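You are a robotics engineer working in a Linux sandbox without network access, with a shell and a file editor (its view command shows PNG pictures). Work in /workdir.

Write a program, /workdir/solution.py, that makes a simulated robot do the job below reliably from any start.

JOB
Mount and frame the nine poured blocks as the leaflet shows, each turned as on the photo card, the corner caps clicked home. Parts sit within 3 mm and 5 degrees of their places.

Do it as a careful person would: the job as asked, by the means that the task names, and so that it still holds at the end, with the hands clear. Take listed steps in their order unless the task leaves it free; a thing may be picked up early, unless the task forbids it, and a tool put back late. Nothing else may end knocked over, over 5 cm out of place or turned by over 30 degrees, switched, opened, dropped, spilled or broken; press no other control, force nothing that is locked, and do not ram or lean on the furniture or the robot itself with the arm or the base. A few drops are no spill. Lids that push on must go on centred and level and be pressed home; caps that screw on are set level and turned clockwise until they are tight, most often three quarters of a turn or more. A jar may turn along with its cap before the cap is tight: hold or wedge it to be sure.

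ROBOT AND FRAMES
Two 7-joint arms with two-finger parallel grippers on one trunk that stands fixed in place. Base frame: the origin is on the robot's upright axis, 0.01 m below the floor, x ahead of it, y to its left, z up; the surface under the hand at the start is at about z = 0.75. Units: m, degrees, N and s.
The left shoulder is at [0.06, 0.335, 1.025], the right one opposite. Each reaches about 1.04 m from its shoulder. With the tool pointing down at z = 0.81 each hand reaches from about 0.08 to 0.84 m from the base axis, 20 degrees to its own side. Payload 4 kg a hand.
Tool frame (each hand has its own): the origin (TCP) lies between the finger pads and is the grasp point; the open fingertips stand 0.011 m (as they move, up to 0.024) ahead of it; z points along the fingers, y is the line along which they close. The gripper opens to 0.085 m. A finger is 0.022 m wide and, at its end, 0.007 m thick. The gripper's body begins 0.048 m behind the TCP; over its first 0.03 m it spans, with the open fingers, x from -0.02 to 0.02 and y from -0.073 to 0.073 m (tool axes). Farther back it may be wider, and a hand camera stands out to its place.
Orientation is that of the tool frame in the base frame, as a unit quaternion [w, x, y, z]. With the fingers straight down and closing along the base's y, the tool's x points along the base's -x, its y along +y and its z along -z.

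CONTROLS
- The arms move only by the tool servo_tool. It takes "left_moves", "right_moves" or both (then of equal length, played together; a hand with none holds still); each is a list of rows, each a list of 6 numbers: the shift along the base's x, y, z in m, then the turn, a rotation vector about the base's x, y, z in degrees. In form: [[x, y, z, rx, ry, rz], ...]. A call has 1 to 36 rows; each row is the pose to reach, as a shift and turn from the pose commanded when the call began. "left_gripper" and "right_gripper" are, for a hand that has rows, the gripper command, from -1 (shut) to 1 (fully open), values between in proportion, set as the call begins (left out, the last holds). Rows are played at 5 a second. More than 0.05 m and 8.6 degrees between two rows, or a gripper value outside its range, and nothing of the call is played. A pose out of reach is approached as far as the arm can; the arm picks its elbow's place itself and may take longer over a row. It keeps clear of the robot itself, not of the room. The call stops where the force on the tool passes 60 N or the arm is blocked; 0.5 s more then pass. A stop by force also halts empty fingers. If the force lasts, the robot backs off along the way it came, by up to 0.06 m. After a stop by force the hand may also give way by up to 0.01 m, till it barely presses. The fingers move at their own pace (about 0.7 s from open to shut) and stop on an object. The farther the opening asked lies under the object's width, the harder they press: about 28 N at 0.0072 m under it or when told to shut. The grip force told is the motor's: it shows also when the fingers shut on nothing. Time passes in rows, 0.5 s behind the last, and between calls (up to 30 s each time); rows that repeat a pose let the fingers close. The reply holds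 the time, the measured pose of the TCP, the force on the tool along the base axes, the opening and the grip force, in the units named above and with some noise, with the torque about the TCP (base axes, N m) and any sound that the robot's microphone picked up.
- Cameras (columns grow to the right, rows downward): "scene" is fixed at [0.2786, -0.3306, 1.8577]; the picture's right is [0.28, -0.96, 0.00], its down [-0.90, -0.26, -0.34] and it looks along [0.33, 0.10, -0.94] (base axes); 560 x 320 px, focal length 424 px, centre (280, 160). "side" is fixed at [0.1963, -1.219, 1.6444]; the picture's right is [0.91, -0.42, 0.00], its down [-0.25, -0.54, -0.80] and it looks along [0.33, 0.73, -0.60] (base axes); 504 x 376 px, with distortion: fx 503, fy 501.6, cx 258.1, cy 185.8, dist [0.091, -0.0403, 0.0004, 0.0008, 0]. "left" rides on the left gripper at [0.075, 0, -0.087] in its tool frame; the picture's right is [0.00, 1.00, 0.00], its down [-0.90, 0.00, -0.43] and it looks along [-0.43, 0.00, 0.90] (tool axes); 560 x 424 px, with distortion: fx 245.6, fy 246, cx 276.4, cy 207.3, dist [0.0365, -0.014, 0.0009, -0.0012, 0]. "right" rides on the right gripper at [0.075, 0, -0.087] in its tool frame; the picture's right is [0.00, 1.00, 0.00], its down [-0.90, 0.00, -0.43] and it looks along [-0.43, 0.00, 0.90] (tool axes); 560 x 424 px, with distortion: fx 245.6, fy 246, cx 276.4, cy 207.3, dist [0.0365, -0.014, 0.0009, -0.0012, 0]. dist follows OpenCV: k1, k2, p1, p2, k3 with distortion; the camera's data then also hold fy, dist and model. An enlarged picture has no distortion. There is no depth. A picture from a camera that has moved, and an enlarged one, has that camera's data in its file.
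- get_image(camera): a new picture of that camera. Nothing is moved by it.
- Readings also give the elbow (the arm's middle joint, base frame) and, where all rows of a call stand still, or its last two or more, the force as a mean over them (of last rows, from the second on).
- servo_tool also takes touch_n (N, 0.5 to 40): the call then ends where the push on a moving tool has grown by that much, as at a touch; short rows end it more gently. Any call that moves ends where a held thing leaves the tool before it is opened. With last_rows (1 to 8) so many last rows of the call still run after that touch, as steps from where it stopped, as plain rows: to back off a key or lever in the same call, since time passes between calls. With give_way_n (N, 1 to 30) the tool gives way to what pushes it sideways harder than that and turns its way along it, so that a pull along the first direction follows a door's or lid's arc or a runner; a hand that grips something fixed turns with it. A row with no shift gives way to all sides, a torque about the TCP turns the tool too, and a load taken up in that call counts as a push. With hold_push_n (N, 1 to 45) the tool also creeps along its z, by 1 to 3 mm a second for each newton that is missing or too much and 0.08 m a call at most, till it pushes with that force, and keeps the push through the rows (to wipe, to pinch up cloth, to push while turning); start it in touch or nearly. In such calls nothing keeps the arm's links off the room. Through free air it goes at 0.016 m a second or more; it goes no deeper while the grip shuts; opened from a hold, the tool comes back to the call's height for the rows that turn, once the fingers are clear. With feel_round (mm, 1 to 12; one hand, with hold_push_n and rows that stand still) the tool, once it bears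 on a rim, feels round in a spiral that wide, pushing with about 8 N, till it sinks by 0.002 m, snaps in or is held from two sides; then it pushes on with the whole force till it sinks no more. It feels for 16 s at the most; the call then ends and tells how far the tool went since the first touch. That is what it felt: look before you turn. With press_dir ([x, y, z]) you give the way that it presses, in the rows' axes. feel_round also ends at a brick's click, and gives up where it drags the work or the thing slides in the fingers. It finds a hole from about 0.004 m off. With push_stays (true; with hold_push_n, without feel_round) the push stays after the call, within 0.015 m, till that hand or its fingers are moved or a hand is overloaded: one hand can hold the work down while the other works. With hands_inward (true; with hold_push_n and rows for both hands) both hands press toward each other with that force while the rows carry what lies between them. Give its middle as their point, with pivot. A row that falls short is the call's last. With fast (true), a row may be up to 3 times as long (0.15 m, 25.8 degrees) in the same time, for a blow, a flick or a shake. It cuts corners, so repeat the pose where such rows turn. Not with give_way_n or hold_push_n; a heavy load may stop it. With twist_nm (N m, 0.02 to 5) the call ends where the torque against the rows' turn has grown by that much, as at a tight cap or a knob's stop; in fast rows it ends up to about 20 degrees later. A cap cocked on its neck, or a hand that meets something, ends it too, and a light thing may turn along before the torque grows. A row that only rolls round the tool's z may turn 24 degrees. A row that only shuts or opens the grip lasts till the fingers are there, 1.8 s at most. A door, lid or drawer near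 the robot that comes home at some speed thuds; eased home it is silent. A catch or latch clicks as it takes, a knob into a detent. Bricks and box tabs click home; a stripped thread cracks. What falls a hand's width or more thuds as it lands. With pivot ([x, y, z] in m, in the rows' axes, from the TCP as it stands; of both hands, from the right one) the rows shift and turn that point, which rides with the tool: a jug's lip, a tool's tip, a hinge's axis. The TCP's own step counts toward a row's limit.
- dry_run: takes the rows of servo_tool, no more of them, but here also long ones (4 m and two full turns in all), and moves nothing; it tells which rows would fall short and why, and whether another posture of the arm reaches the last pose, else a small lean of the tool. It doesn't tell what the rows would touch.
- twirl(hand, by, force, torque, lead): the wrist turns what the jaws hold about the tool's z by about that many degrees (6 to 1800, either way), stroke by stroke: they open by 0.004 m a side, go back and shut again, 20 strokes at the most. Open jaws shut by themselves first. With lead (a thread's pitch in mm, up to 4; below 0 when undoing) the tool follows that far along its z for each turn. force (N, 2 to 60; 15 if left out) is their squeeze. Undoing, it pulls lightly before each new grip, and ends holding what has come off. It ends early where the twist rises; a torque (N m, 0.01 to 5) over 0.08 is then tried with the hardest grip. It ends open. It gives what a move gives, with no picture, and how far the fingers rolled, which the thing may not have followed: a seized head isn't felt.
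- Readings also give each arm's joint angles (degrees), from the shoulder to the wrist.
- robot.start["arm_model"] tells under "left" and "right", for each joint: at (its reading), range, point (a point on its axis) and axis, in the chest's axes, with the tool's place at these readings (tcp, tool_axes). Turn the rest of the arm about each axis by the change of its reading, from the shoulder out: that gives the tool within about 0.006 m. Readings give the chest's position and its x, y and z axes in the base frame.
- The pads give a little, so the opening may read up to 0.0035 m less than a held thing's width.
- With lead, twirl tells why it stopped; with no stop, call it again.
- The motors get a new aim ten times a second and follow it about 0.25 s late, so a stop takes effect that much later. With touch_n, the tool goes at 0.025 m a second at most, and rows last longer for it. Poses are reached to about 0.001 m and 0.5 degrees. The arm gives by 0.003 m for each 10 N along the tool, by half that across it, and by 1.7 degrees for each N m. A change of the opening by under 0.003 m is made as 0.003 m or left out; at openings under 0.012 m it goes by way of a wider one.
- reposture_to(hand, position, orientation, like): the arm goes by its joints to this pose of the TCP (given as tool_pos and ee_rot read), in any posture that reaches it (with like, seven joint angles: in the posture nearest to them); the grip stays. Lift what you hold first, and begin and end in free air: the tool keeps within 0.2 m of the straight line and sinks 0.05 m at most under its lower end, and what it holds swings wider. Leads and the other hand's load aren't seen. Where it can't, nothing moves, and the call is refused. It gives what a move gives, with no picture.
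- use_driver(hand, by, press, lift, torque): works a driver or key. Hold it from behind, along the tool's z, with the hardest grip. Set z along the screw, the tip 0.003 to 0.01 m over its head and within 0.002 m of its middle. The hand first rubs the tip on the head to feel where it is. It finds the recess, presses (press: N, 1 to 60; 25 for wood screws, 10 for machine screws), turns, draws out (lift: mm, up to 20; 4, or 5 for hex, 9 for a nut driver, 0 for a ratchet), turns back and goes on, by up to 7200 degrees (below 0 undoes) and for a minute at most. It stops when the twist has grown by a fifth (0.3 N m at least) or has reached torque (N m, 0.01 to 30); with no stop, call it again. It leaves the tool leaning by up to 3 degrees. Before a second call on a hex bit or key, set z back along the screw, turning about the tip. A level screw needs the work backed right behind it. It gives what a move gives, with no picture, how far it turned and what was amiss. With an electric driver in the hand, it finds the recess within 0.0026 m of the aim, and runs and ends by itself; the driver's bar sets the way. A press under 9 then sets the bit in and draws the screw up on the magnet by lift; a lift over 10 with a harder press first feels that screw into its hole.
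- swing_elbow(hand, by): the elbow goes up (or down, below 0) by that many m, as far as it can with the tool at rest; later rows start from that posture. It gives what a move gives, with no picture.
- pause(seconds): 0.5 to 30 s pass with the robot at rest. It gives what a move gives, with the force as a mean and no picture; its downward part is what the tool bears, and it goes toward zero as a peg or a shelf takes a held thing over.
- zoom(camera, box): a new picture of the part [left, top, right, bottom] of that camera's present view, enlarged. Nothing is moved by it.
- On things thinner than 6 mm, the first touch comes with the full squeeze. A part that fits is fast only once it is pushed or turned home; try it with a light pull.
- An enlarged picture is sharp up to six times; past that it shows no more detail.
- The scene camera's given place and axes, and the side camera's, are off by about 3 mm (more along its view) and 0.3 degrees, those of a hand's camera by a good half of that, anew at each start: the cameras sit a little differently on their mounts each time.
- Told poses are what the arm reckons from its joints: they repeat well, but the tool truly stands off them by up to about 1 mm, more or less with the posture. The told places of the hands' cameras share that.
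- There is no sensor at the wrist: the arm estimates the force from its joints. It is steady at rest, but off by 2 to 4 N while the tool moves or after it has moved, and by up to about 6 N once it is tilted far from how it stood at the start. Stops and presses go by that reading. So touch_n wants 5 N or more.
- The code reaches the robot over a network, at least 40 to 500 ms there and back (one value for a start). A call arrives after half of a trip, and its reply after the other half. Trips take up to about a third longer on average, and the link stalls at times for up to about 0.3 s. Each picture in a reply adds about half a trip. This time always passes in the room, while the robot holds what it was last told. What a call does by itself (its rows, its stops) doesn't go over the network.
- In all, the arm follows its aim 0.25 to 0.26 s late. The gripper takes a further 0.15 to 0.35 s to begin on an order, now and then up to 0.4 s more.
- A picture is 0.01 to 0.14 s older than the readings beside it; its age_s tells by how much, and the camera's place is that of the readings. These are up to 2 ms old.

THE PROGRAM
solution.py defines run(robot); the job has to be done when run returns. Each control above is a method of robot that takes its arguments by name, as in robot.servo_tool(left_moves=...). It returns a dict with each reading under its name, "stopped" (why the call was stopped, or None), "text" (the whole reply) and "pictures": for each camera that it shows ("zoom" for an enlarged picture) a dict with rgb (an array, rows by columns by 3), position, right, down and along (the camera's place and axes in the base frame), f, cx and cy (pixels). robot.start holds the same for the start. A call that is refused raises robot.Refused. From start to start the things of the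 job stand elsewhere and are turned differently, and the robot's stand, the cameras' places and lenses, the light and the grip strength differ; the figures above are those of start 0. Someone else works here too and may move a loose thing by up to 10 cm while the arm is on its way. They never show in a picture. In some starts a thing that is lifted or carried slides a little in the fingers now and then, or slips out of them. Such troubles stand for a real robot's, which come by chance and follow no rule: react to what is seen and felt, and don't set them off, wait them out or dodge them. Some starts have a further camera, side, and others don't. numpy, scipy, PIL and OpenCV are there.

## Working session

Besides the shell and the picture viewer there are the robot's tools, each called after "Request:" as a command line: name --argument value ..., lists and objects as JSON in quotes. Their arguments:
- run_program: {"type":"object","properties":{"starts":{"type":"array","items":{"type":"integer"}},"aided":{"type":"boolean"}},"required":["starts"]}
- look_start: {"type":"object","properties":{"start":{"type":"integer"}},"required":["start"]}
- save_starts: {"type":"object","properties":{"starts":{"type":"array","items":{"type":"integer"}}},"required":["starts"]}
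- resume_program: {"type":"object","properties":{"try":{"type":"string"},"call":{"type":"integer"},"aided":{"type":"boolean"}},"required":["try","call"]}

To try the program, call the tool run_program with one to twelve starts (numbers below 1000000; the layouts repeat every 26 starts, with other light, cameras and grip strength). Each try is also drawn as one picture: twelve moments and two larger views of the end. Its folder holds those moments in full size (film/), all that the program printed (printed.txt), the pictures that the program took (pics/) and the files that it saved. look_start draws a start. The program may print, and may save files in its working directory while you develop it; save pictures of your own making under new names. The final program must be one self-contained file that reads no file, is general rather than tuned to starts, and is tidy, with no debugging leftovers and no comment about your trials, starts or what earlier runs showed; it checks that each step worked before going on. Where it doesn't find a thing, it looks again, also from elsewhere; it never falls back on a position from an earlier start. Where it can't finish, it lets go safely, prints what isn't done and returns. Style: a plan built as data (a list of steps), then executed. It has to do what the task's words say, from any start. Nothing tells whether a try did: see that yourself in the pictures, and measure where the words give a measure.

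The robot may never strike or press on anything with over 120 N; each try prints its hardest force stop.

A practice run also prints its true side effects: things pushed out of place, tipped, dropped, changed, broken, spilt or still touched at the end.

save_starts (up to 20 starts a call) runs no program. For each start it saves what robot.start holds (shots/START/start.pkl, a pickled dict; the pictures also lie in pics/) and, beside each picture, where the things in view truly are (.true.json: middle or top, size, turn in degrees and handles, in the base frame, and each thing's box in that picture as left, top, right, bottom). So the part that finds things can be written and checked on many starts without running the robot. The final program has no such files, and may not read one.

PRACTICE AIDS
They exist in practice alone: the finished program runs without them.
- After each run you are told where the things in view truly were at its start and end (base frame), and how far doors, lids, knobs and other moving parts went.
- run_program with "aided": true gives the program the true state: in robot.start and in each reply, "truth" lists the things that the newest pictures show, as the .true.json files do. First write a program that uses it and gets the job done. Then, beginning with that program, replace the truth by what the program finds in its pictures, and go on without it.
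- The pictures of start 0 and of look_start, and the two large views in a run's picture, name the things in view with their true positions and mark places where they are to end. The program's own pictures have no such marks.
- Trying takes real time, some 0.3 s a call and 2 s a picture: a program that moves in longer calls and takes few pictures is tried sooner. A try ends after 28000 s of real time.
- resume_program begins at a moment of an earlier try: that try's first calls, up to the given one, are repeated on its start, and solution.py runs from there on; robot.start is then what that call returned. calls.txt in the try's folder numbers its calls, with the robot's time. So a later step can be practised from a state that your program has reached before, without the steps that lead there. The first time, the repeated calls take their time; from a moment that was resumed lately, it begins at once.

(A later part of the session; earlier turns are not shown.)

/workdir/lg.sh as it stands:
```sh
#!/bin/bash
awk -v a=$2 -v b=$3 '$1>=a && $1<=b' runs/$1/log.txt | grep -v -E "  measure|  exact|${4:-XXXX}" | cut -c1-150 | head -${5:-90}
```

```bash
cd /workdir && cat src/p6_job.py
```

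```text
# ---------------------------------------------------------------- handling

ENTRY = {"block": POCKET_DEPTH, "long rail": PIN_TOP - BOARD[2], "short rail": PIN_TOP - BOARD[2] - 0.007,
         "cap": PIN_TOP - BOARD[2] - 0.014}     # how far above its seat a part begins to engage
SEATED = {"block": 0.0014, "long rail": 0.0022, "short rail": 0.0013, "cap": 0.0045}   # a cap before its press
HOVER = {"block": 0.042, "long rail": 0.052, "short rail": 0.052, "cap": 0.052}    # over the table


class Job(Bench):
    """The actions that the plan's steps name."""

    # -- choosing how

    def grasp_costs(self, part, poses, gaps=(0.016, 0.01, 0.005), grasps=None):
        """The cost of each grasp (poses, hands, grasps), and the widest opening that has room (poses, grasps)."""
        terrain = self.terrain(part)
        tight, roomy = terrain.widened(0.001), terrain.widened(0.004)
        tools = np.asarray(poses)[:, None] @ (GRASPS[part.kind] if grasps is None else grasps)
        penalty, widest = np.full(tools.shape[:2], np.inf), np.zeros(tools.shape[:2])
        for rank, opening in enumerate(SIZE[part.kind][1] + np.array(gaps)):
            points = hand_points(opening)
            cost = np.where(tight.clearance(tools, points, self.table) < 0.0003, np.inf,
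                            0.3 * rank + 1.0 * (roomy.clearance(tools, points, self.table) < 0.0003))
            widest[cost < penalty] = opening
            penalty = np.minimum(penalty, cost)
        return np.stack([strain(hand, tools) + penalty for hand in HANDS], axis=1), widest

    def stops(self, part, reserved=(), room=0.028):
        """Poses on free stretches of the table, outside the reserved boxes, where a part may be set down."""
        taken = self.terrain(part).with_boxes(reserved, self.table).widened(room)
        tall = Terrain(np.float32(self.fixtures.heights > 0.04)).widened(0.12)
        yaws = range(0, TURNS[part.kind], 15)
        spots = grid(np.arange(0.3, 0.8, 0.025), np.arange(-0.6, 0.6, 0.025), self.table).reshape(-1, 3)
        poses = np.array([frame(spot, yaw) for spot in spots for yaw in yaws])
        footprint = underside(SIZE[part.kind], spacing=0.03)
        return poses[(taken.clearance(poses, footprint, self.table) > 0) & (tall.clearance(poses, footprint, self.table) > 0)]

    def route(self, part, seat):
        """(cost, first transfer) of the easiest way to bring a part to its seat, with up to two stops."""
        seats = seatings(part.kind, seat)
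        (first,), (openings,) = self.grasp_costs(part, [part.pose])
        last, _ = self.grasp_costs(part, [at_height(self.board, self.table) @ s for s in seats], [0.005])
        total, stops = first + last, []
        if total.min() > 4:
            stops = self.stops(part)
        if len(stops):
            midway = strains(part.kind, stops, 0.012)
            detour = sum(np.linalg.norm((stops - end)[:, :2, 3], axis=1) for end in (part.pose, self.board @ seat))
            onward = np.full(len(stops), np.inf)
            for _ in range(2):
                finish = np.minimum(last.min(0), (midway + onward[:, None, None]).min(0))
                onward = (midway + finish).min((1, 2)) + 3 + 2 * detour
            total = np.concatenate([total, first + midway + onward[:, None, None]])
        total[:, 1 - HANDS.index(self.hand)] += 0.1
        end, hand, grasp = np.unravel_index(total.argmin(), total.shape)
        target = {"seat": seats[end]} if end < len(seats) else {"stop": stops[end - len(seats)]}
        return total.min(), Transfer(HANDS[hand], GRASPS[part.kind][grasp], openings[grasp], **target)

    # -- taking and leaving

    def doubt(self, part, reason):
        part.quality = 0.0
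        self.phantoms.append((part.kind, part.flat, part.pose))
        raise Trouble(reason)

    def confirm(self, part):
        """Measures a lying part from where the hand is; it must lie where and as it was thought to."""
        views = self.close_views(part, part.pose)
        level = part.flat or part.kind == "cap"
        slack = np.multiply(LYING if level else TUMBLED, [0.5, 0.5, 0.5, 0.7, 0.7, 0.3])
        turned, fit = part.turned, self.measure(part, part.pose, STILL if level else slack, slack, views)
        for other, yaw in ATTITUDES.get(part.kind, [(turned, 0)]) if fit.share < 0.85 else ():
            trial = fit_part(views, part.kind, part.pose @ frame(yaw=yaw), np.r_[slack[:5], 15], (0.004, 0.002, 0.001),
                             self.blockers(part), other)
            if trial.share > fit.share + 0.1 * (other != turned):
                turned, fit = other, trial
        if part.kind == "cap" and turned != 1:
            turned = 2 * shows_hole(views[0], fit.pose)
        print("   confirm", turned, round(fit.share, 2), fit.count, (to_twist(inverse(part.pose) @ fit.pose) * 1000).round(1))  #D
        if not fit.good(0.6) or (part.kind == "block" and shows_other_tile(views[0], fit.pose, self.tiles, part.tile)):
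            self.doubt(part, "it isn't where it was")
        changed = turned != part.turned or abs(wrap(yaw_of(fit.pose) - yaw_of(part.pose))) > 15
        part.pose, part.turned = fit.pose, turned
        if changed:
            raise Trouble("it lies another way round")

    def pick(self, part, transfer):
        self.use(transfer.hand)
        hand, width = self.hand, part.width
        if part.flat:
            part.pose = at_height(part.pose, self.level[hand])
        self.travel(part.pose @ shifted(transfer.grasp, UP * 0.045), transfer.opening)
        self.confirm(part)
        target, up = part.pose @ transfer.grasp, part.pose[:3, 2]
        self.rig.move(hand, shifted(target, up * 0.022), step=0.01)
        self.rig.move(hand, shifted(target, up * 0.003), target, step=0.004, rest=2, touch_n=8)
        if (self.tool() - target)[:3, 3] @ up > 0.002:
            self.doubt(part, "the fingers met something")
        self.rig.rest(hand, 7, width - 0.009)
        if not -0.005 < self.rig.opening(hand) - width < 0.002:
            self.doubt(part, "the fingers didn't close on it")
        error = inverse(self.tool()) @ target
        self.held, self.phantoms = part, [phantom for phantom in self.phantoms if apart(phantom[2], part.pose) > 0.03]
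        self.in_hand = from_twist(to_twist(error) * [1, 0, 1, 0, 1, 0]) @ inverse(transfer.grasp)
        print("   grip", self.rig.opening(hand), self.rig.reply[hand + "_grip_force"], (to_twist(error) * 1000).round(1))  #D

    def measure_held(self):
        """Measures how the part sits in the fingers; tells how far that is from what was assumed."""
        part, assumed = self.held, self.tool() @ self.in_hand
        closing = abs(self.in_hand[1, :3]) > 0.4
        fit = self.measure(part, assumed, [0.001, 0.001, 0.0003, 0.3, 0.3, 0.5],
                           np.r_[0.0015, 0.0015, 0.004, np.where(closing, 4, 1)])
        print("   held", round(fit.share, 2), fit.count, (to_twist(inverse(assumed) @ fit.pose) * 1000).round(1))  #D
        if not fit.good(0.5, 12):
            raise Trouble("it can't be made out in the fingers")
        self.in_hand = inverse(self.tool()) @ fit.pose
        return np.linalg.norm(part.corners(pose=fit.pose) - part.corners(pose=assumed), axis=1).max()

    def release(self):
        part, hand = self.held, self.hand
        part.pose, self.held = self.tool() @ self.in_hand, None
        self.rig.play(hand, [at_height(self.rig.aim[hand], self.tool()[2, 3])] * 6, part.width + 0.005)
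        self.rig.lift(hand, 0.04)

    def set_down(self, pose, reserved=()):
        """Sets the held part down on the table, elsewhere if it meets something there."""
        part, pose = self.held, at_height(pose, self.level[self.hand])
        self.travel(shifted(pose @ inverse(self.in_hand), UP * 0.024))
        try:
            self.measure_held()
        except Trouble:
            part.quality = 0.0
        if not self.rig.move(self.hand, shifted(pose @ inverse(self.in_hand), UP * 0.008), step=0.004, touch_n=10):
            self.rig.lower(self.hand, 0.015, 6)
        self.check_grip()
        if self.height_over(pose) > 0.006 and len(reserved) < 20:
            return self.let_go([*reserved, (shifted(pose, UP * 0.01), SIZE[part.kind] / 2 + [0.03, 0.03, 0])])
        self.release()
        part.pose, part.flat = frame(np.r_[part.pose[:2, 3], pose[2, 3]], yaw_of(part.pose)), True
        return None

    def let_go(self, reserved=(), near=None):
        """Leaves the hand empty and above the things; its load goes onto the nearest free stretch of table."""
        if self.held is not None:
            stops = self.stops(self.held, reserved)
            stops = np.concatenate([stops @ frame(yaw=turn) for turn in range(0, 360, max(TURNS[self.held.kind], 45))])
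            tools = stops @ inverse(self.in_hand)
            ways = tools - (self.tool() if near is None else near)
            cost = strain(self.hand, tools) + 8 * np.linalg.norm(ways[:, :2, 3], axis=1)
            if np.isfinite(cost).any():
                return self.set_down(stops[cost.argmin()], reserved)
            self.rig.lower(self.hand, self.tool()[2, 3] - self.table, 6, 0.003)
            self.held.quality = 0.0
            self.release()
        elif self.tool()[2, 3] < self.table + 0.06:
            self.rig.rest(self.hand, 5, self.rig.opening(self.hand) + 0.006)
            self.rig.lift(self.hand, 0.05)

    def turn_over(self, part):
        """Takes an overturned block or cap, swings it by most of a quarter turn and lets it settle on the table."""
        (cost,), (openings,) = self.grasp_costs(part, [part.pose])
        turns, leans = np.array(list(itertools.product(range(0, 360, TURNS[part.kind]), LEANS))).T
        wanted = leans + (np.where(turns == 0, 60, -60) if part.turned == 1 else np.where(leans < 15, 77, -77))
        ends = np.clip(wanted, -32, 62)
        cost = cost + np.where((turns % 180 == 0) | (part.turned == 2), (ends / 35) ** 2 + abs(wanted - ends) / 4, np.inf)
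        if not np.isfinite(cost.min()):
            return self.dislodge(part)
        hand, choice = np.unravel_index(cost.argmin(), cost.shape)
        grasp, swung = GRASPS[part.kind][choice], finger_pose(UP * 0.006, 0, ends[choice], part.width)
        swung = shifted(swung, -UP * min(part.corners(pose=swung @ inverse(grasp))[:, 2].min(), 0))
        turned = [frame(yaw=yaw) @ swung for yaw in range(0, 360, max(TURNS[part.kind], 20))]
        poses, points = (self.stops(part, room=0.05)[:, None] @ turned).reshape(-1, 4, 4), hand_points(part.width + 0.014)
        cost = strain(HANDS[hand], poses, 0.01) + 12 * np.linalg.norm((poses - part.pose)[:, :2, 3], axis=1)
        cost[self.terrain(part).widened(0.015).clearance(poses, points, self.table) < 0.015] = np.inf
        cost[self.fixtures.widened(0.03).clearance(poses, points, self.table) < 0.1] = np.inf
        if not np.isfinite(cost).any():
            raise Trouble("there is no room to turn it")
        print("   turn", part.turned, HANDS[hand], leans[choice], np.isfinite(cost).sum(), tool_numbers(HANDS[hand], poses[cost.argmin()]).round(3))  #D
        self.pick(part, Transfer(HANDS[hand], grasp, openings[choice]))
        self.travel(shifted(poses[cost.argmin()], UP * 0.008))
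        self.rig.lower(self.hand, 0.018, 6)
        part.quality = 0.0
        return self.release()

    def roll_rail(self, rail):
        """Rolls an overturned rail a quarter turn back by passing it between the hands, which lean apart."""
        (picking,), (openings,) = self.grasp_costs(rail, [rail.pose])
        if not np.isfinite(picking.min()):
            return self.dislodge(rail)
        before, after = (attitude(rail.kind, rail.turned - 0.5) @ inverse(attitude(rail.kind, rail.turned - k))
                         for k in (0, 1))
        behind = np.array([frame(yaw=turn) @ finger_pose([-0.05, 0, FINGER_GAP[rail.kind]], 0, lean, rail.width)
                           for turn in (0, 180) for lean in LEANS])
        spots = grid(np.arange(0.5, 0.77, 0.03), np.arange(-0.12, 0.13, 0.03), self.table).reshape(-1, 3)
        places = np.array([frame(spot + UP * z, yaw) for spot in spots for z in (0.03, 0.06, 0.1, 0.15) for yaw in (0, 180)])
        terrain = self.terrain(rail).widened(0.02)

        def effort(hand, grasps):
            poses = places[:, None] @ grasps
            fine = (poses[..., 1, 2] * SIDE[hand] < 0) & (terrain.clearance(poses, hand_points(0.04), self.table) > 0.008)
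            return np.where(fine, strain(hand, poses, 0.01) + strain(hand, poses @ frame(-UP * 0.07)), np.inf)

        giving = np.array([effort(hand, before @ GRASPS[rail.kind]) for hand in HANDS]) + picking[:, None]
        taking = np.array([effort(hand, after @ behind) for hand in HANDS[::-1]])
        room = terrain.clearance(places, underside(SIZE[rail.kind], spacing=0.02), self.table)
        cost = giving.min(2) + taking.min(2) + np.where(room > 0.01, 60 * places[:, 2, 3] + 3 * (room < 1), np.inf)
        if not np.isfinite(cost.min()):
            return self.lay_aside(rail, near=frame([0.55, 0, 0]))
        giver, place = np.unravel_index(cost.argmin(), cost.shape)
        choice = giving[giver, place].argmin()
        print("   roll", HANDS[giver], np.isfinite(cost).sum(), places[place, :3, 3], choice, taking[giver, place].argmin())  #D
        self.pick(rail, Transfer(HANDS[giver], GRASPS[rail.kind][choice], openings[choice]))
        self.travel(places[place] @ before @ GRASPS[rail.kind][choice])
        self.measure_held()
        self.hand_over(self.tool() @ self.in_hand @ inverse(before) @ after, behind[taking[giver, place].argmin()])
        return self.let_go()

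    def hand_over(self, pose, grasp):
        """The other hand takes the held rail, which it sees at pose, by its other two faces."""
        rail, giver, taker = self.held, self.hand, HANDS[1 - HANDS.index(self.hand)]
        target, width = pose @ grasp, sum(SIZE[rail.kind][1:]) - rail.width
        approach, taken = target @ frame(-UP * 0.07), False
        if not self.rig.move(taker, within_reach(taker, shifted(approach, UP * 0.16)), approach, opening=0.036):
            self.rig.move(taker, target, step=0.005, rest=2, touch_n=10)
            self.rig.rest(taker, 7, width - 0.009)
            taken = self.rig.opening(taker) > width - 0.005
        self.held, self.hand = None, giver if taken else taker
        away = self.rig.aim[self.hand] @ frame(-UP * 0.07)
        for _ in range(3):
            if not (self.rig.rest(self.hand, 6, 0.036) or self.rig.move(self.hand, away, step=0.02)):
                break
        self.rig.move(self.hand, within_reach(self.hand, shifted(away, UP * 0.16)), step=0.02)
        for _ in range(3):
            with contextlib.suppress(Trouble):
                self.park()
                break
        self.held, self.hand = rail, taker if taken else giver
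        if taken:
            self.in_hand, rail.turned = inverse(grasp), rail.turned - 1
        self.check_grip()

    # -- fitting

    def sight_board(self, near, strict=True):
< truncated lines 245-305 >
...break
        if rail:
            stopped = self.rig.lower(self.hand, 0.009, 7)
            self.check_grip()
            return self.measure_held() < 0.004 and not stopped
        return True

    def height_over(self, goal):
        return (self.tool() @ self.in_hand - goal)[2, 3]

    def sink(self, goal, sway=0.0):
        """Lowers the held part till it bears on something, circling by sway to get it past an edge."""
        start, depth = self.rig.aim[self.hand], max(self.height_over(goal), 0) + 0.005
        if sway:
            circles = [shifted(start, sway * frame(yaw=45 * row)[:3, 0] - UP * min(0.0004 * row, depth - 0.002))
                       for row in range(20)]
            self.rig.play(self.hand, circles + [at_height(start, circles[-1][2, 3])], touch_n=20)
            self.rig.rest(self.hand)
        else:
            self.rig.lower(self.hand, depth, 7)
        self.check_grip()
        print("   down", sway, round(self.height_over(goal) * 1000, 1), self.rig.force(self.hand))  #D
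        return self.height_over(goal) < SEATED[self.held.kind]

    def insert(self, seat):
        """Puts the held part into its seat; tells whether it went in."""
        kind, hand = self.held.kind, self.hand
        self.hover(seat)
        goal = self.board @ seat
        target = goal @ inverse(self.in_hand)
        room = self.terrain().clearance(target, hand_points(SIZE[kind][1] + 0.003), self.table)
        if not reachable(hand, target, -0.006) or room < -0.001:
            raise Trouble("it sits badly in the fingers")
        self.rig.move(hand, shifted(target, UP * (HOVER[kind] - seat[2, 3])), step=0.012)
        self.check_grip()
        if self.engage(goal):
            if kind == "short rail":    # outward against its pins, clear of the long rails' shoulders
                self.rig.move(hand, shifted(self.rig.aim[hand], 0.0017 * unit(self.board[:3, :2] @ seat[:2, 3])), rest=2)
            if self.sink(goal) or self.sink(goal, 0.0016):
                return True
            self.measure_held()
            if self.sink(goal):
                return True
        self.rig.glide(hand, shifted(target, UP * (ENTRY[kind] + 0.012)), step=0.004)
        self.check_grip()
        return False

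    def sits(self, part, seat):
        """Whether a look shows the part in its seat."""
        if part.kind == "short rail":
            self.set_board(self.fit_board([self.rig.view(self.hand)], self.board, STILL, (0.003, 0.0015)).pose)
        goal = self.board @ seat
        views = self.close_views(part, goal)
        fit = self.measure(part, goal, STILL, [0.003, 0.003, 0.003, 3, 3, 2], views)
        error = part.corners(pose=fit.pose) - part.corners(pose=goal)
        print("   sits", round(fit.share, 2), fit.count, (to_twist(inverse(goal) @ fit.pose) * 1000).round(1))  #D
        part.pose = fit.pose
        if part.kind == "block" and shows_other_tile(views[0], fit.pose, self.tiles, part.tile):
            return False
        return fit.good(0.4) and abs(error[:, :2]).max() < 0.0025 and error[:, 2].max() < SEATED[part.kind] + 0.0015

    def reach_over_board(self, pose, opening):
        """Takes the hand to where it looks down on a pose in the board's frame."""
        self.set_board(at_height(self.board, self.level[self.hand]))
        self.travel(drawn_back(shifted(self.board @ pose, UP * 0.045)), opening)

    def easiest(self, poses, shift=(0, 0, 0)):
        """Takes the hand that is best placed for one of the tool poses and for its shift, and gives that pose."""
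        moved = frame(shift) @ poses
        cost = np.array([strain(hand, poses) + strain(hand, moved) + 0.4 * (hand != self.hand) for hand in HANDS])
        cost[:, self.fixtures.clearance(poses, hand_points(0.05), self.table) < -0.02] = np.inf
        if not np.isfinite(cost.min()):
            raise Trouble("it is out of reach")
        hand, number = np.unravel_index(cost.argmin(), cost.shape)
        self.use(HANDS[hand])
        return poses[number]

    def press_home(self, cap):
        """Presses a cap down with the shut fingertips, harder and harder, till it snaps."""
        pose = inverse(self.board) @ self.easiest(poking_poses(apply(cap.pose, UP * SIZE["cap"])))
        hand, snaps = self.hand, self.rig.snaps
        self.reach_over_board(pose, 0.0)
        fit = fit_part(self.close_views(cap, cap.pose), "cap", shifted(cap.pose, UP * 0.0015),
                       [0.003, 0.003, *FIXED[2:]], (0.004, 0.002, 0.001))
        print("   cap", round(fit.share, 2), ((fit.pose - cap.pose)[:2, 3] * 1000).round(1))  #D
        if not fit.good() and self.board_has_moved():
            raise Trouble("the board isn't where it was")
        pose = shifted(self.board @ pose, (fit.pose - cap.pose)[:3, 3] * [1, 1, 0] * fit.good())
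        self.travel(shifted(pose, UP * 0.02))
        self.rig.glide(hand, shifted(pose, UP * 0.008), step=0.005, touch_n=8)
        self.rig.lower(hand, 0.013, 7)
        print("   cap top", round((self.tool() - pose)[2, 3] * 1000, 1), tool_numbers(hand, pose)[3:].round())  #D
        if not -0.003 < (self.tool() - pose)[2, 3] < 0.006:
            cap.seat, cap.quality = None, 0.0
            raise Trouble("it isn't on its pin")
        way = -UP - 0.2 * unit((pose[:3, 3] - SHOULDER[hand]) * [1, 1, 0])      # as the arm gives, this pushes straight down
        for _ in range(16):
            stopped = self.rig.move(hand, shifted(self.rig.aim[hand], 0.003 * way), step=0.0011)
            print("      press", ((self.tool() - pose)[:3, 3] * 1000).round(1), self.rig.force(hand))  #D
            if stopped or self.rig.snaps > snaps or self.rig.force(hand)[2] > 46 or apart(self.tool(), pose) > 0.005:
                break
        self.rig.move(hand, self.tool(), shifted(self.tool(), UP * 0.04), step=0.008, rest=1)
        cap.fast = self.rig.snaps > snaps
        if not cap.fast:
            raise Trouble("it didn't click")

    # -- making room

    def lay_aside(self, part, reserved=(), near=None):
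        """Takes a part however it can be taken and lays it down outside the reserved boxes; tells whether it could."""
        grasps, poorness = makeshift_grasps(part.kind)
        (cost,), (openings,) = self.grasp_costs(part, [part.pose], grasps=grasps)
        hand, choice = np.unravel_index((cost + poorness).argmin(), cost.shape)
        print("   aside", cost[hand, choice], poorness[choice], openings[choice], grasps[choice][:3, 3])  #D
        if not np.isfinite(cost.min()):
            part.quality = 0.0
            return False
        self.pick(part, Transfer(HANDS[hand], grasps[choice], openings[choice]))
        self.let_go(reserved, near)
        return True

    def dislodge(self, part):
        """Moves a part that the usual grasps can't take to where they can."""
        lifted = (not part.flat or part.turned) and self.lay_aside(part)
        if not lifted:
            self.drag(part)

    def drag(self, part):
        """Slides a part into the open with the shut fingertips on its top."""
        size, lying = SIZE[part.kind], frame([*part.pose[:2, 3], self.table], yaw_of(part.pose))
        solid = self.terrain(*self.loose())
        roomy, footprint, options = solid.widened(0.02), apply(lying, underside(size, -0.003, 0.01)), []
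        for turn, length in itertools.product(range(0, 360, 15), np.arange(0.03, 0.26, 0.015)):
            shift = length * frame(yaw=turn)[:3, 0]
            swept = footprint + np.linspace(0, 1, 20)[2:, None, None] * shift
            effort = strains(part.kind, [shifted(lying, shift)], 0.015).min()
            if effort < 3 and not solid.under(swept).any() and not roomy.under(swept[-1]).any():
                in_way = [other for other in self.loose() if other is not part
                          and (other.covers(swept[4:], 0.012) or other.covers(swept[-1], 0.03))]
                options.append((effort + 20 * length + len(in_way), turn, length, shift, in_way))
        if not options:
            raise Trouble("it can't be taken")
        *_, shift, in_way = min(options)
        print("   drag", shift, [other.kind for other in in_way])  #D
        for other in in_way:
            self.lay_aside(other, [(shifted(lying, shift * k + UP * size / 2), size / 2) for k in np.linspace(0, 1, 15)])
        top = apply(part.pose, UP * part.corners(pose=np.eye(4)).max(0))
        pose = inverse(part.pose) @ self.easiest(poking_poses(top), shift)
        self.travel(shifted(part.pose @ pose, UP * 0.045), 0.0)
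        self.confirm(part)
        self.rig.move(self.hand, shifted(part.pose @ pose, UP * 0.006), step=0.005, touch_n=8)
        self.rig.lower(self.hand, 0.013, 7)
        part.pose, part.quality = shifted(lying, shift), 0.0
        self.stroke(shift, 0.006)
        self.rig.lift(self.hand, 0.05)

    def stroke(self, shift, depth):
        """Moves the hand along the table while its aim lies that deep under what it bears on."""
        self.rig.move(self.hand, shifted(self.rig.aim[self.hand], -UP * depth), step=0.003, rest=2)
        self.rig.move(self.hand, shifted(self.rig.aim[self.hand], shift), step=0.004, rest=3, touch_n=25)
        print("   dragged", self.rig.force(self.hand))  #D
        self.rig.move(self.hand, self.tool(), step=0.003, rest=2)

    def slide_board(self, shift):
        """Slides the board along the table, by a block in its pocket or by the empty pocket."""
        inward = apply(inverse(self.board), [0, 0, 0])[0] > 0
        empty = (1 if inward else 7) in self.empty_pockets()
        if empty:
            point = POCKETS[1 if inward else 7] + [0.017 if inward else -0.017, 0, 0.0004]
            grasps = np.array([self.board @ finger_pose(point, 180 * inward, lean, 0.02) for lean in range(0, 25, 5)])
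            stroke = shift + unit(shift) * (POCKET / 2 - 0.016)
        else:
            grasps = np.concatenate([part.pose @ GRASPS["block"] for part in self.parts
                                     if part.seat is not None and part.tile in (1, 4, 7)])
            stroke = shift + unit(shift) * 0.001
        ahead = apply(shifted(self.board, shift), underside(BOARD + [0.05, 0, 0]))
        for part in self.loose():
            if part.covers(ahead, 0.002):
                self.lay_aside(part, [(shifted(self.board, shift + UP * BOARD / 2), BOARD / 2 + [0.025, 0, 0])])
        grasp = inverse(self.board) @ self.easiest(grasps, stroke)
        hand, opening = self.hand, 0.02 if empty else SIZE["block"][1] + 0.007
        self.reach_over_board(grasp, opening)
        if not self.sight_board(grasp[:3, 3] * [1, 1, 0] + UP * BOARD[2]) and self.board_has_moved():
            raise Trouble("the board isn't where it was")
        self.travel(shifted(self.board @ grasp, UP * 0.025), opening)
        self.rig.move(hand, self.board @ grasp, step=0.002, rest=2, touch_n=7)
        if self.tool()[2, 3] - (self.board @ grasp)[2, 3] > 0.0015:
            raise Trouble("the fingers met something")
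        if not empty:
            self.rig.rest(hand, 7, SIZE["block"][1] - 0.009)
        before = self.tool()
        self.stroke(stroke, 0.007 if empty else 0.003)
        self.set_board(shifted(self.board, (self.tool() - before)[:3, 3] * [1, 1, 0] - stroke + shift))
        self.rig.play(hand, [shifted(self.tool(), -unit(shift) * 0.001)] * 6, opening)
        self.rig.lift(hand, 0.06)
        if not self.sight_board(grasp[:3, 3] * [1, 1, 0] + UP * BOARD[2]):
            self.find_board()

    # -- the steps

    def get_ready(self, _step):
        for hand in HANDS:
            self.rig.unfold(hand)
        self.hand = HANDS[1]
        self.use(HANDS[0])

    def look_round(self, _step):
        self.find_board()
        self.table = self.board[2, 3]
        self.level = dict.fromkeys(HANDS, self.table)
        self.find_card()
        self.survey()

    def tune_camera(self, step):
        try:
            self.calibrate_hand(step.hand)
        except Trouble:
            self.let_go()
            self.find_board()
            raise

    def measure_parts(self, _step):
        self.survey(0.02)

    def draw_board_in(self, _step):
        """Draws the board toward the robot just as far as is needed to reach all its seats."""
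        def comfortable(board, spare):
            return all(strains(step.kind, [board @ seat for seat in seatings(step.kind, step.seat)], spare).min() < 3
                       for step in make_plan() if step.kind)

        for _ in range(4):
            if comfortable(self.board, 0.008):
                return
            inward = self.board[:3, 0] * -np.sign(self.board[0, 0])
            self.slide_board(next((inward * way for way in np.arange(0.01, 0.3, 0.005)
                                   if comfortable(shifted(self.board, inward * way), 0.018)), inward * 0.1))
        raise Trouble("the board stays out of reach")

    def choose(self, step):
        """The part to take next for a step, and how; those that lie askew or close by the board go first."""
        for remedy in (self.seek, self.dislodge, self.dislodge, None):
            options = [(*self.route(part, step.seat), part) for part in self.find(step.kind, step.tile)]
            cost, transfer, part = min(options, key=lambda o: o[0] + 100 * o[2].flat + 50 * apart(o[2].pose, self.board))
            print("  route", round(cost, 1), transfer.hand, tool_numbers(transfer.hand, part.pose @ transfer.grasp).round(3), round(transfer.opening, 3), "stop" if transfer.seat is None else "seat")  #D
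            if np.isfinite(cost):
                return part, transfer
            if remedy:
                remedy(part)
        raise Trouble("it can't be taken")

    def mount(self, step):
        """Brings a part to its seat, taking it anew on the way where one grasp can't do it."""
        for _ in range(8):
            if self.mounted(step.seat):
                return
            self.draw_board_in(step)
            overturned = [part for part in self.find(step.kind, step.tile) if part.turned]
            if overturned:
                (self.roll_rail if "rail" in step.kind else self.turn_over)(overturned[0])
                continue
            part, transfer = self.choose(step)
            self.pick(part, transfer)
            if transfer.seat is None:
                self.set_down(transfer.stop)
                continue
            snaps = self.rig.snaps
            if not any(self.insert(transfer.seat) for _ in range(3)):
                raise Trouble("it doesn't go in")
            self.release()
            if part.kind != "cap" and not self.sits(part, transfer.seat):
                part.flat = False
                raise Trouble("it doesn't sit right")
            part.seat, part.fast = transfer.seat, self.rig.snaps > snaps
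            self.set_board(self.board)
        raise Trouble("no grasp brings it to its seat")

    def fit_cap(self, step):
        self.mount(step)
        if not self.mounted(step.seat).fast:
            self.press_home(self.mounted(step.seat))
```

```bash
cd /workdir && sed -n 240,310p src/p6_job.py; ./lg.sh 027_start208 495 530 XXXX 80
```

```text
        self.check_grip()

    # -- fitting

    def sight_board(self, near, strict=True):
        """Measures the board from where the hand is, most closely round a point of it; tells whether it is there."""
        before = self.board
        views = [self.rig.view(self.hand), self.rig.view(self.hand, apply(before, near + CORNERS * [0.03, 0.03, 0.01]))]
        fit = self.fit_board(views, before, [0.004, 0.004, 0.0002, 0.02, 0.02, 2], (0.005, 0.003, 0.0015, 0.0008))
        self.set_board(fit.pose)
        exact = self.fit_board(views, self.board, [0.0006, 0.0006, 0.0003, 0.02, 0.02, 0.2], (0.001, 0.0006), False)
        pins = [Shape(lambda eye, pin=pin: pin_outline(eye, pin), dark_to_light, self.blockers())
                for pin in PINS if strict and np.linalg.norm((pin - near)[:2]) < 0.015]
        there = fit.good(0.45, 30) and (not pins or fit_shapes(views[1:], exact.pose, pins, FIXED, (0.0008,)).good(0.5, 4))
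        print("   board", there, round(fit.share, 2), fit.count, (to_twist(inverse(before) @ exact.pose) * 1000).round(1))  #D
        self.set_board(exact.pose if there else before)
        return there or not strict

    def standoff(self, target, seat):
        """A pose beside target from which the camera sees the seat past the fingers and their load."""
        hand, kind = self.hand, self.held.kind
        outward = unit(self.board[:3, :2] @ seat[:2, 3])
        if kind == "block":
            return drawn_back(target)
        if kind == "cap":
            outlook, pin = self.rig.outlook(hand), apply(self.board @ seat, CORNERS * 0.005 + UP * 0.004)
            poses = [shifted(target, radius * apply(frame(yaw=turn), outward))
                     for turn in sorted(range(-180, 180, 15), key=abs) for radius in (0.035, 0.05, 0.065)]
            poses.sort(key=lambda pose: not outlook.shows(apply(outlook.tool @ inverse(pose), pin)).all())
        else:
            poses = [shifted(target, outward * way) for way in (0.026, -0.026)]
        return next((pose for pose in poses if reachable(hand, pose, -0.006)), poses[0])

    def hover(self, seat):
        """Holds the part beside its seat, where the camera sees both, and measures them."""
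        (length, width, _), strict = SIZE[self.held.kind], True
        for _ in range(4):
            self.set_board(at_height(self.board, self.level[self.hand]))
            target = shifted(self.board @ seat @ inverse(self.in_hand), UP * (HOVER[self.held.kind] - seat[2, 3]))
            self.travel(within_reach(self.hand, self.standoff(target, seat)))
            focus = (self.board @ seat)[:3, 3] + frame(yaw=yaw_of(target))[:3, 0] * (length - width) / 2
            if self.sight_board(apply(inverse(self.board), focus), strict):
                return self.measure_held()
            strict = self.board_has_moved()
        raise Trouble("the board can't be made out")

    def align(self, goal, height):
        """Holds the part at that height straight over its goal; tells whether it got there untouched."""
        part, limit = self.held, 0.0009 if "rail" in self.held.kind else 0.0006
        for _ in range(4):
            stopped = self.rig.glide(self.hand, shifted(goal, UP * height) @ inverse(self.in_hand), step=0.005, touch_n=8)
            self.check_grip()
            error = (part.corners(pose=self.tool() @ self.in_hand) - part.corners(pose=goal))[::2, :2]
            print("      align", (error.mean(0) * 1000).round(2), round(abs(error).max() * 1000, 2), stopped)  #D
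            if stopped or np.linalg.norm(error, axis=1).max() < limit:
                break
        return not stopped and abs(error).max() < 0.002

    def engage(self, goal):
        """Lines the held part up over its goal, and a rail on its pins; tells whether that worked."""
        rail = "rail" in self.held.kind
        for _ in range(3):
            if not self.align(goal, ENTRY[self.held.kind] + (0.004 if rail else 0.0025)):
                return False
            if self.measure_held() < (0.002 if rail else 0.0008):
                break
        if rail:
            stopped = self.rig.lower(self.hand, 0.009, 7)
            self.check_grip()
            return self.measure_held() < 0.004 and not stopped
        return True
 495       press [-0.2 -0.3  1.3] [-5.3 -1.8 23.2]
 496    !! {'heard': 'snap'}
 496       press [-0.4 -0.2  0.5] [-3.9 -2.7 26.1]
 497 bottom right cap 992.2
 497   route 0.3 left [ 0.763  0.293  0.772  2.627 10.003 -0.003] 0.032 seat
 500       hole 0.26 0.716
 500    confirm 0 0.95 53 [-0.8 -0.1 -0.   0.1  0.2 -0.2]
 503    grip 0.016 23.2 [ 0.3 -0.1 -0.7  2.1 -1.4 -3.3]
 505    !! {'stopped': 'stopped in row 10 (left hand): the held thing left the tool; the commanded pose is now the measured one'}
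 506 bottom right cap: it slipped out of the fingers
 506 bottom right cap 1012.9
 511   route 0.2 left [  0.671   0.136   0.772 -12.092  10.      0.007] 0.032 seat
 513       hole 1.815 0.582
 513    confirm 2 0.96 54 [-0.2 -1.2  0.4  0.5  1.1 -1.2]
 513 bottom right cap: it lies another way round
 513 bottom right cap 1024.5
 513    turn 2 right 45 2354 [   0.674    0.147    0.778 -100.     -32.      -0.   ]
 516       hole 0.165 0.124
 516    confirm 0 1.0 56 [-0.2  0.2  0.  -1.1 -0.2 -0.6]
 516 bottom right cap: it lies another way round
 516 bottom right cap 1037.1
 516   route 0.3 left [  0.672   0.138   0.773 -27.204  10.026   0.061] 0.032 seat
 519       hole 2.15 0.336
 519    confirm 2 0.96 54 [ 0.2 -0.7  0.4  0.7  0.8 -1.5]
 519 bottom right cap: it lies another way round
 519 bottom right cap 1049.1
 519    turn 2 right 45 2354 [   0.674    0.147    0.778 -100.     -32.      -0.   ]
 522       hole 0.159 0.134
 522    confirm 0 1.0 56 [ 0.   0.8  0.  -1.1 -0.2 -0.9]
 522 bottom right cap: it lies another way round
 522 bottom right cap 1061.1
 522   route 0.3 left [  0.672   0.138   0.773 -27.345  10.048   0.096] 0.032 seat
 525       hole 2.067 0.342
 525    confirm 2 0.95 53 [-0.  -0.4  0.4  0.8  0.9 -0.8]
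 525 bottom right cap: it lies another way round
 525 bottom right cap 1073.1
 525    turn 2 right 45 2354 [   0.674    0.147    0.778 -100.     -32.      -0.   ]
 528       hole 0.161 0.132
 528    confirm 0 1.0 56 [-0.2  0.3  0.  -1.1  0.1  1.1]
 528 bottom right cap: it lies another way round
 528 bottom right cap 1085.1
 528   route 0.3 left [  0.672   0.138   0.773 -27.332  10.087   0.142] 0.032 seat
```

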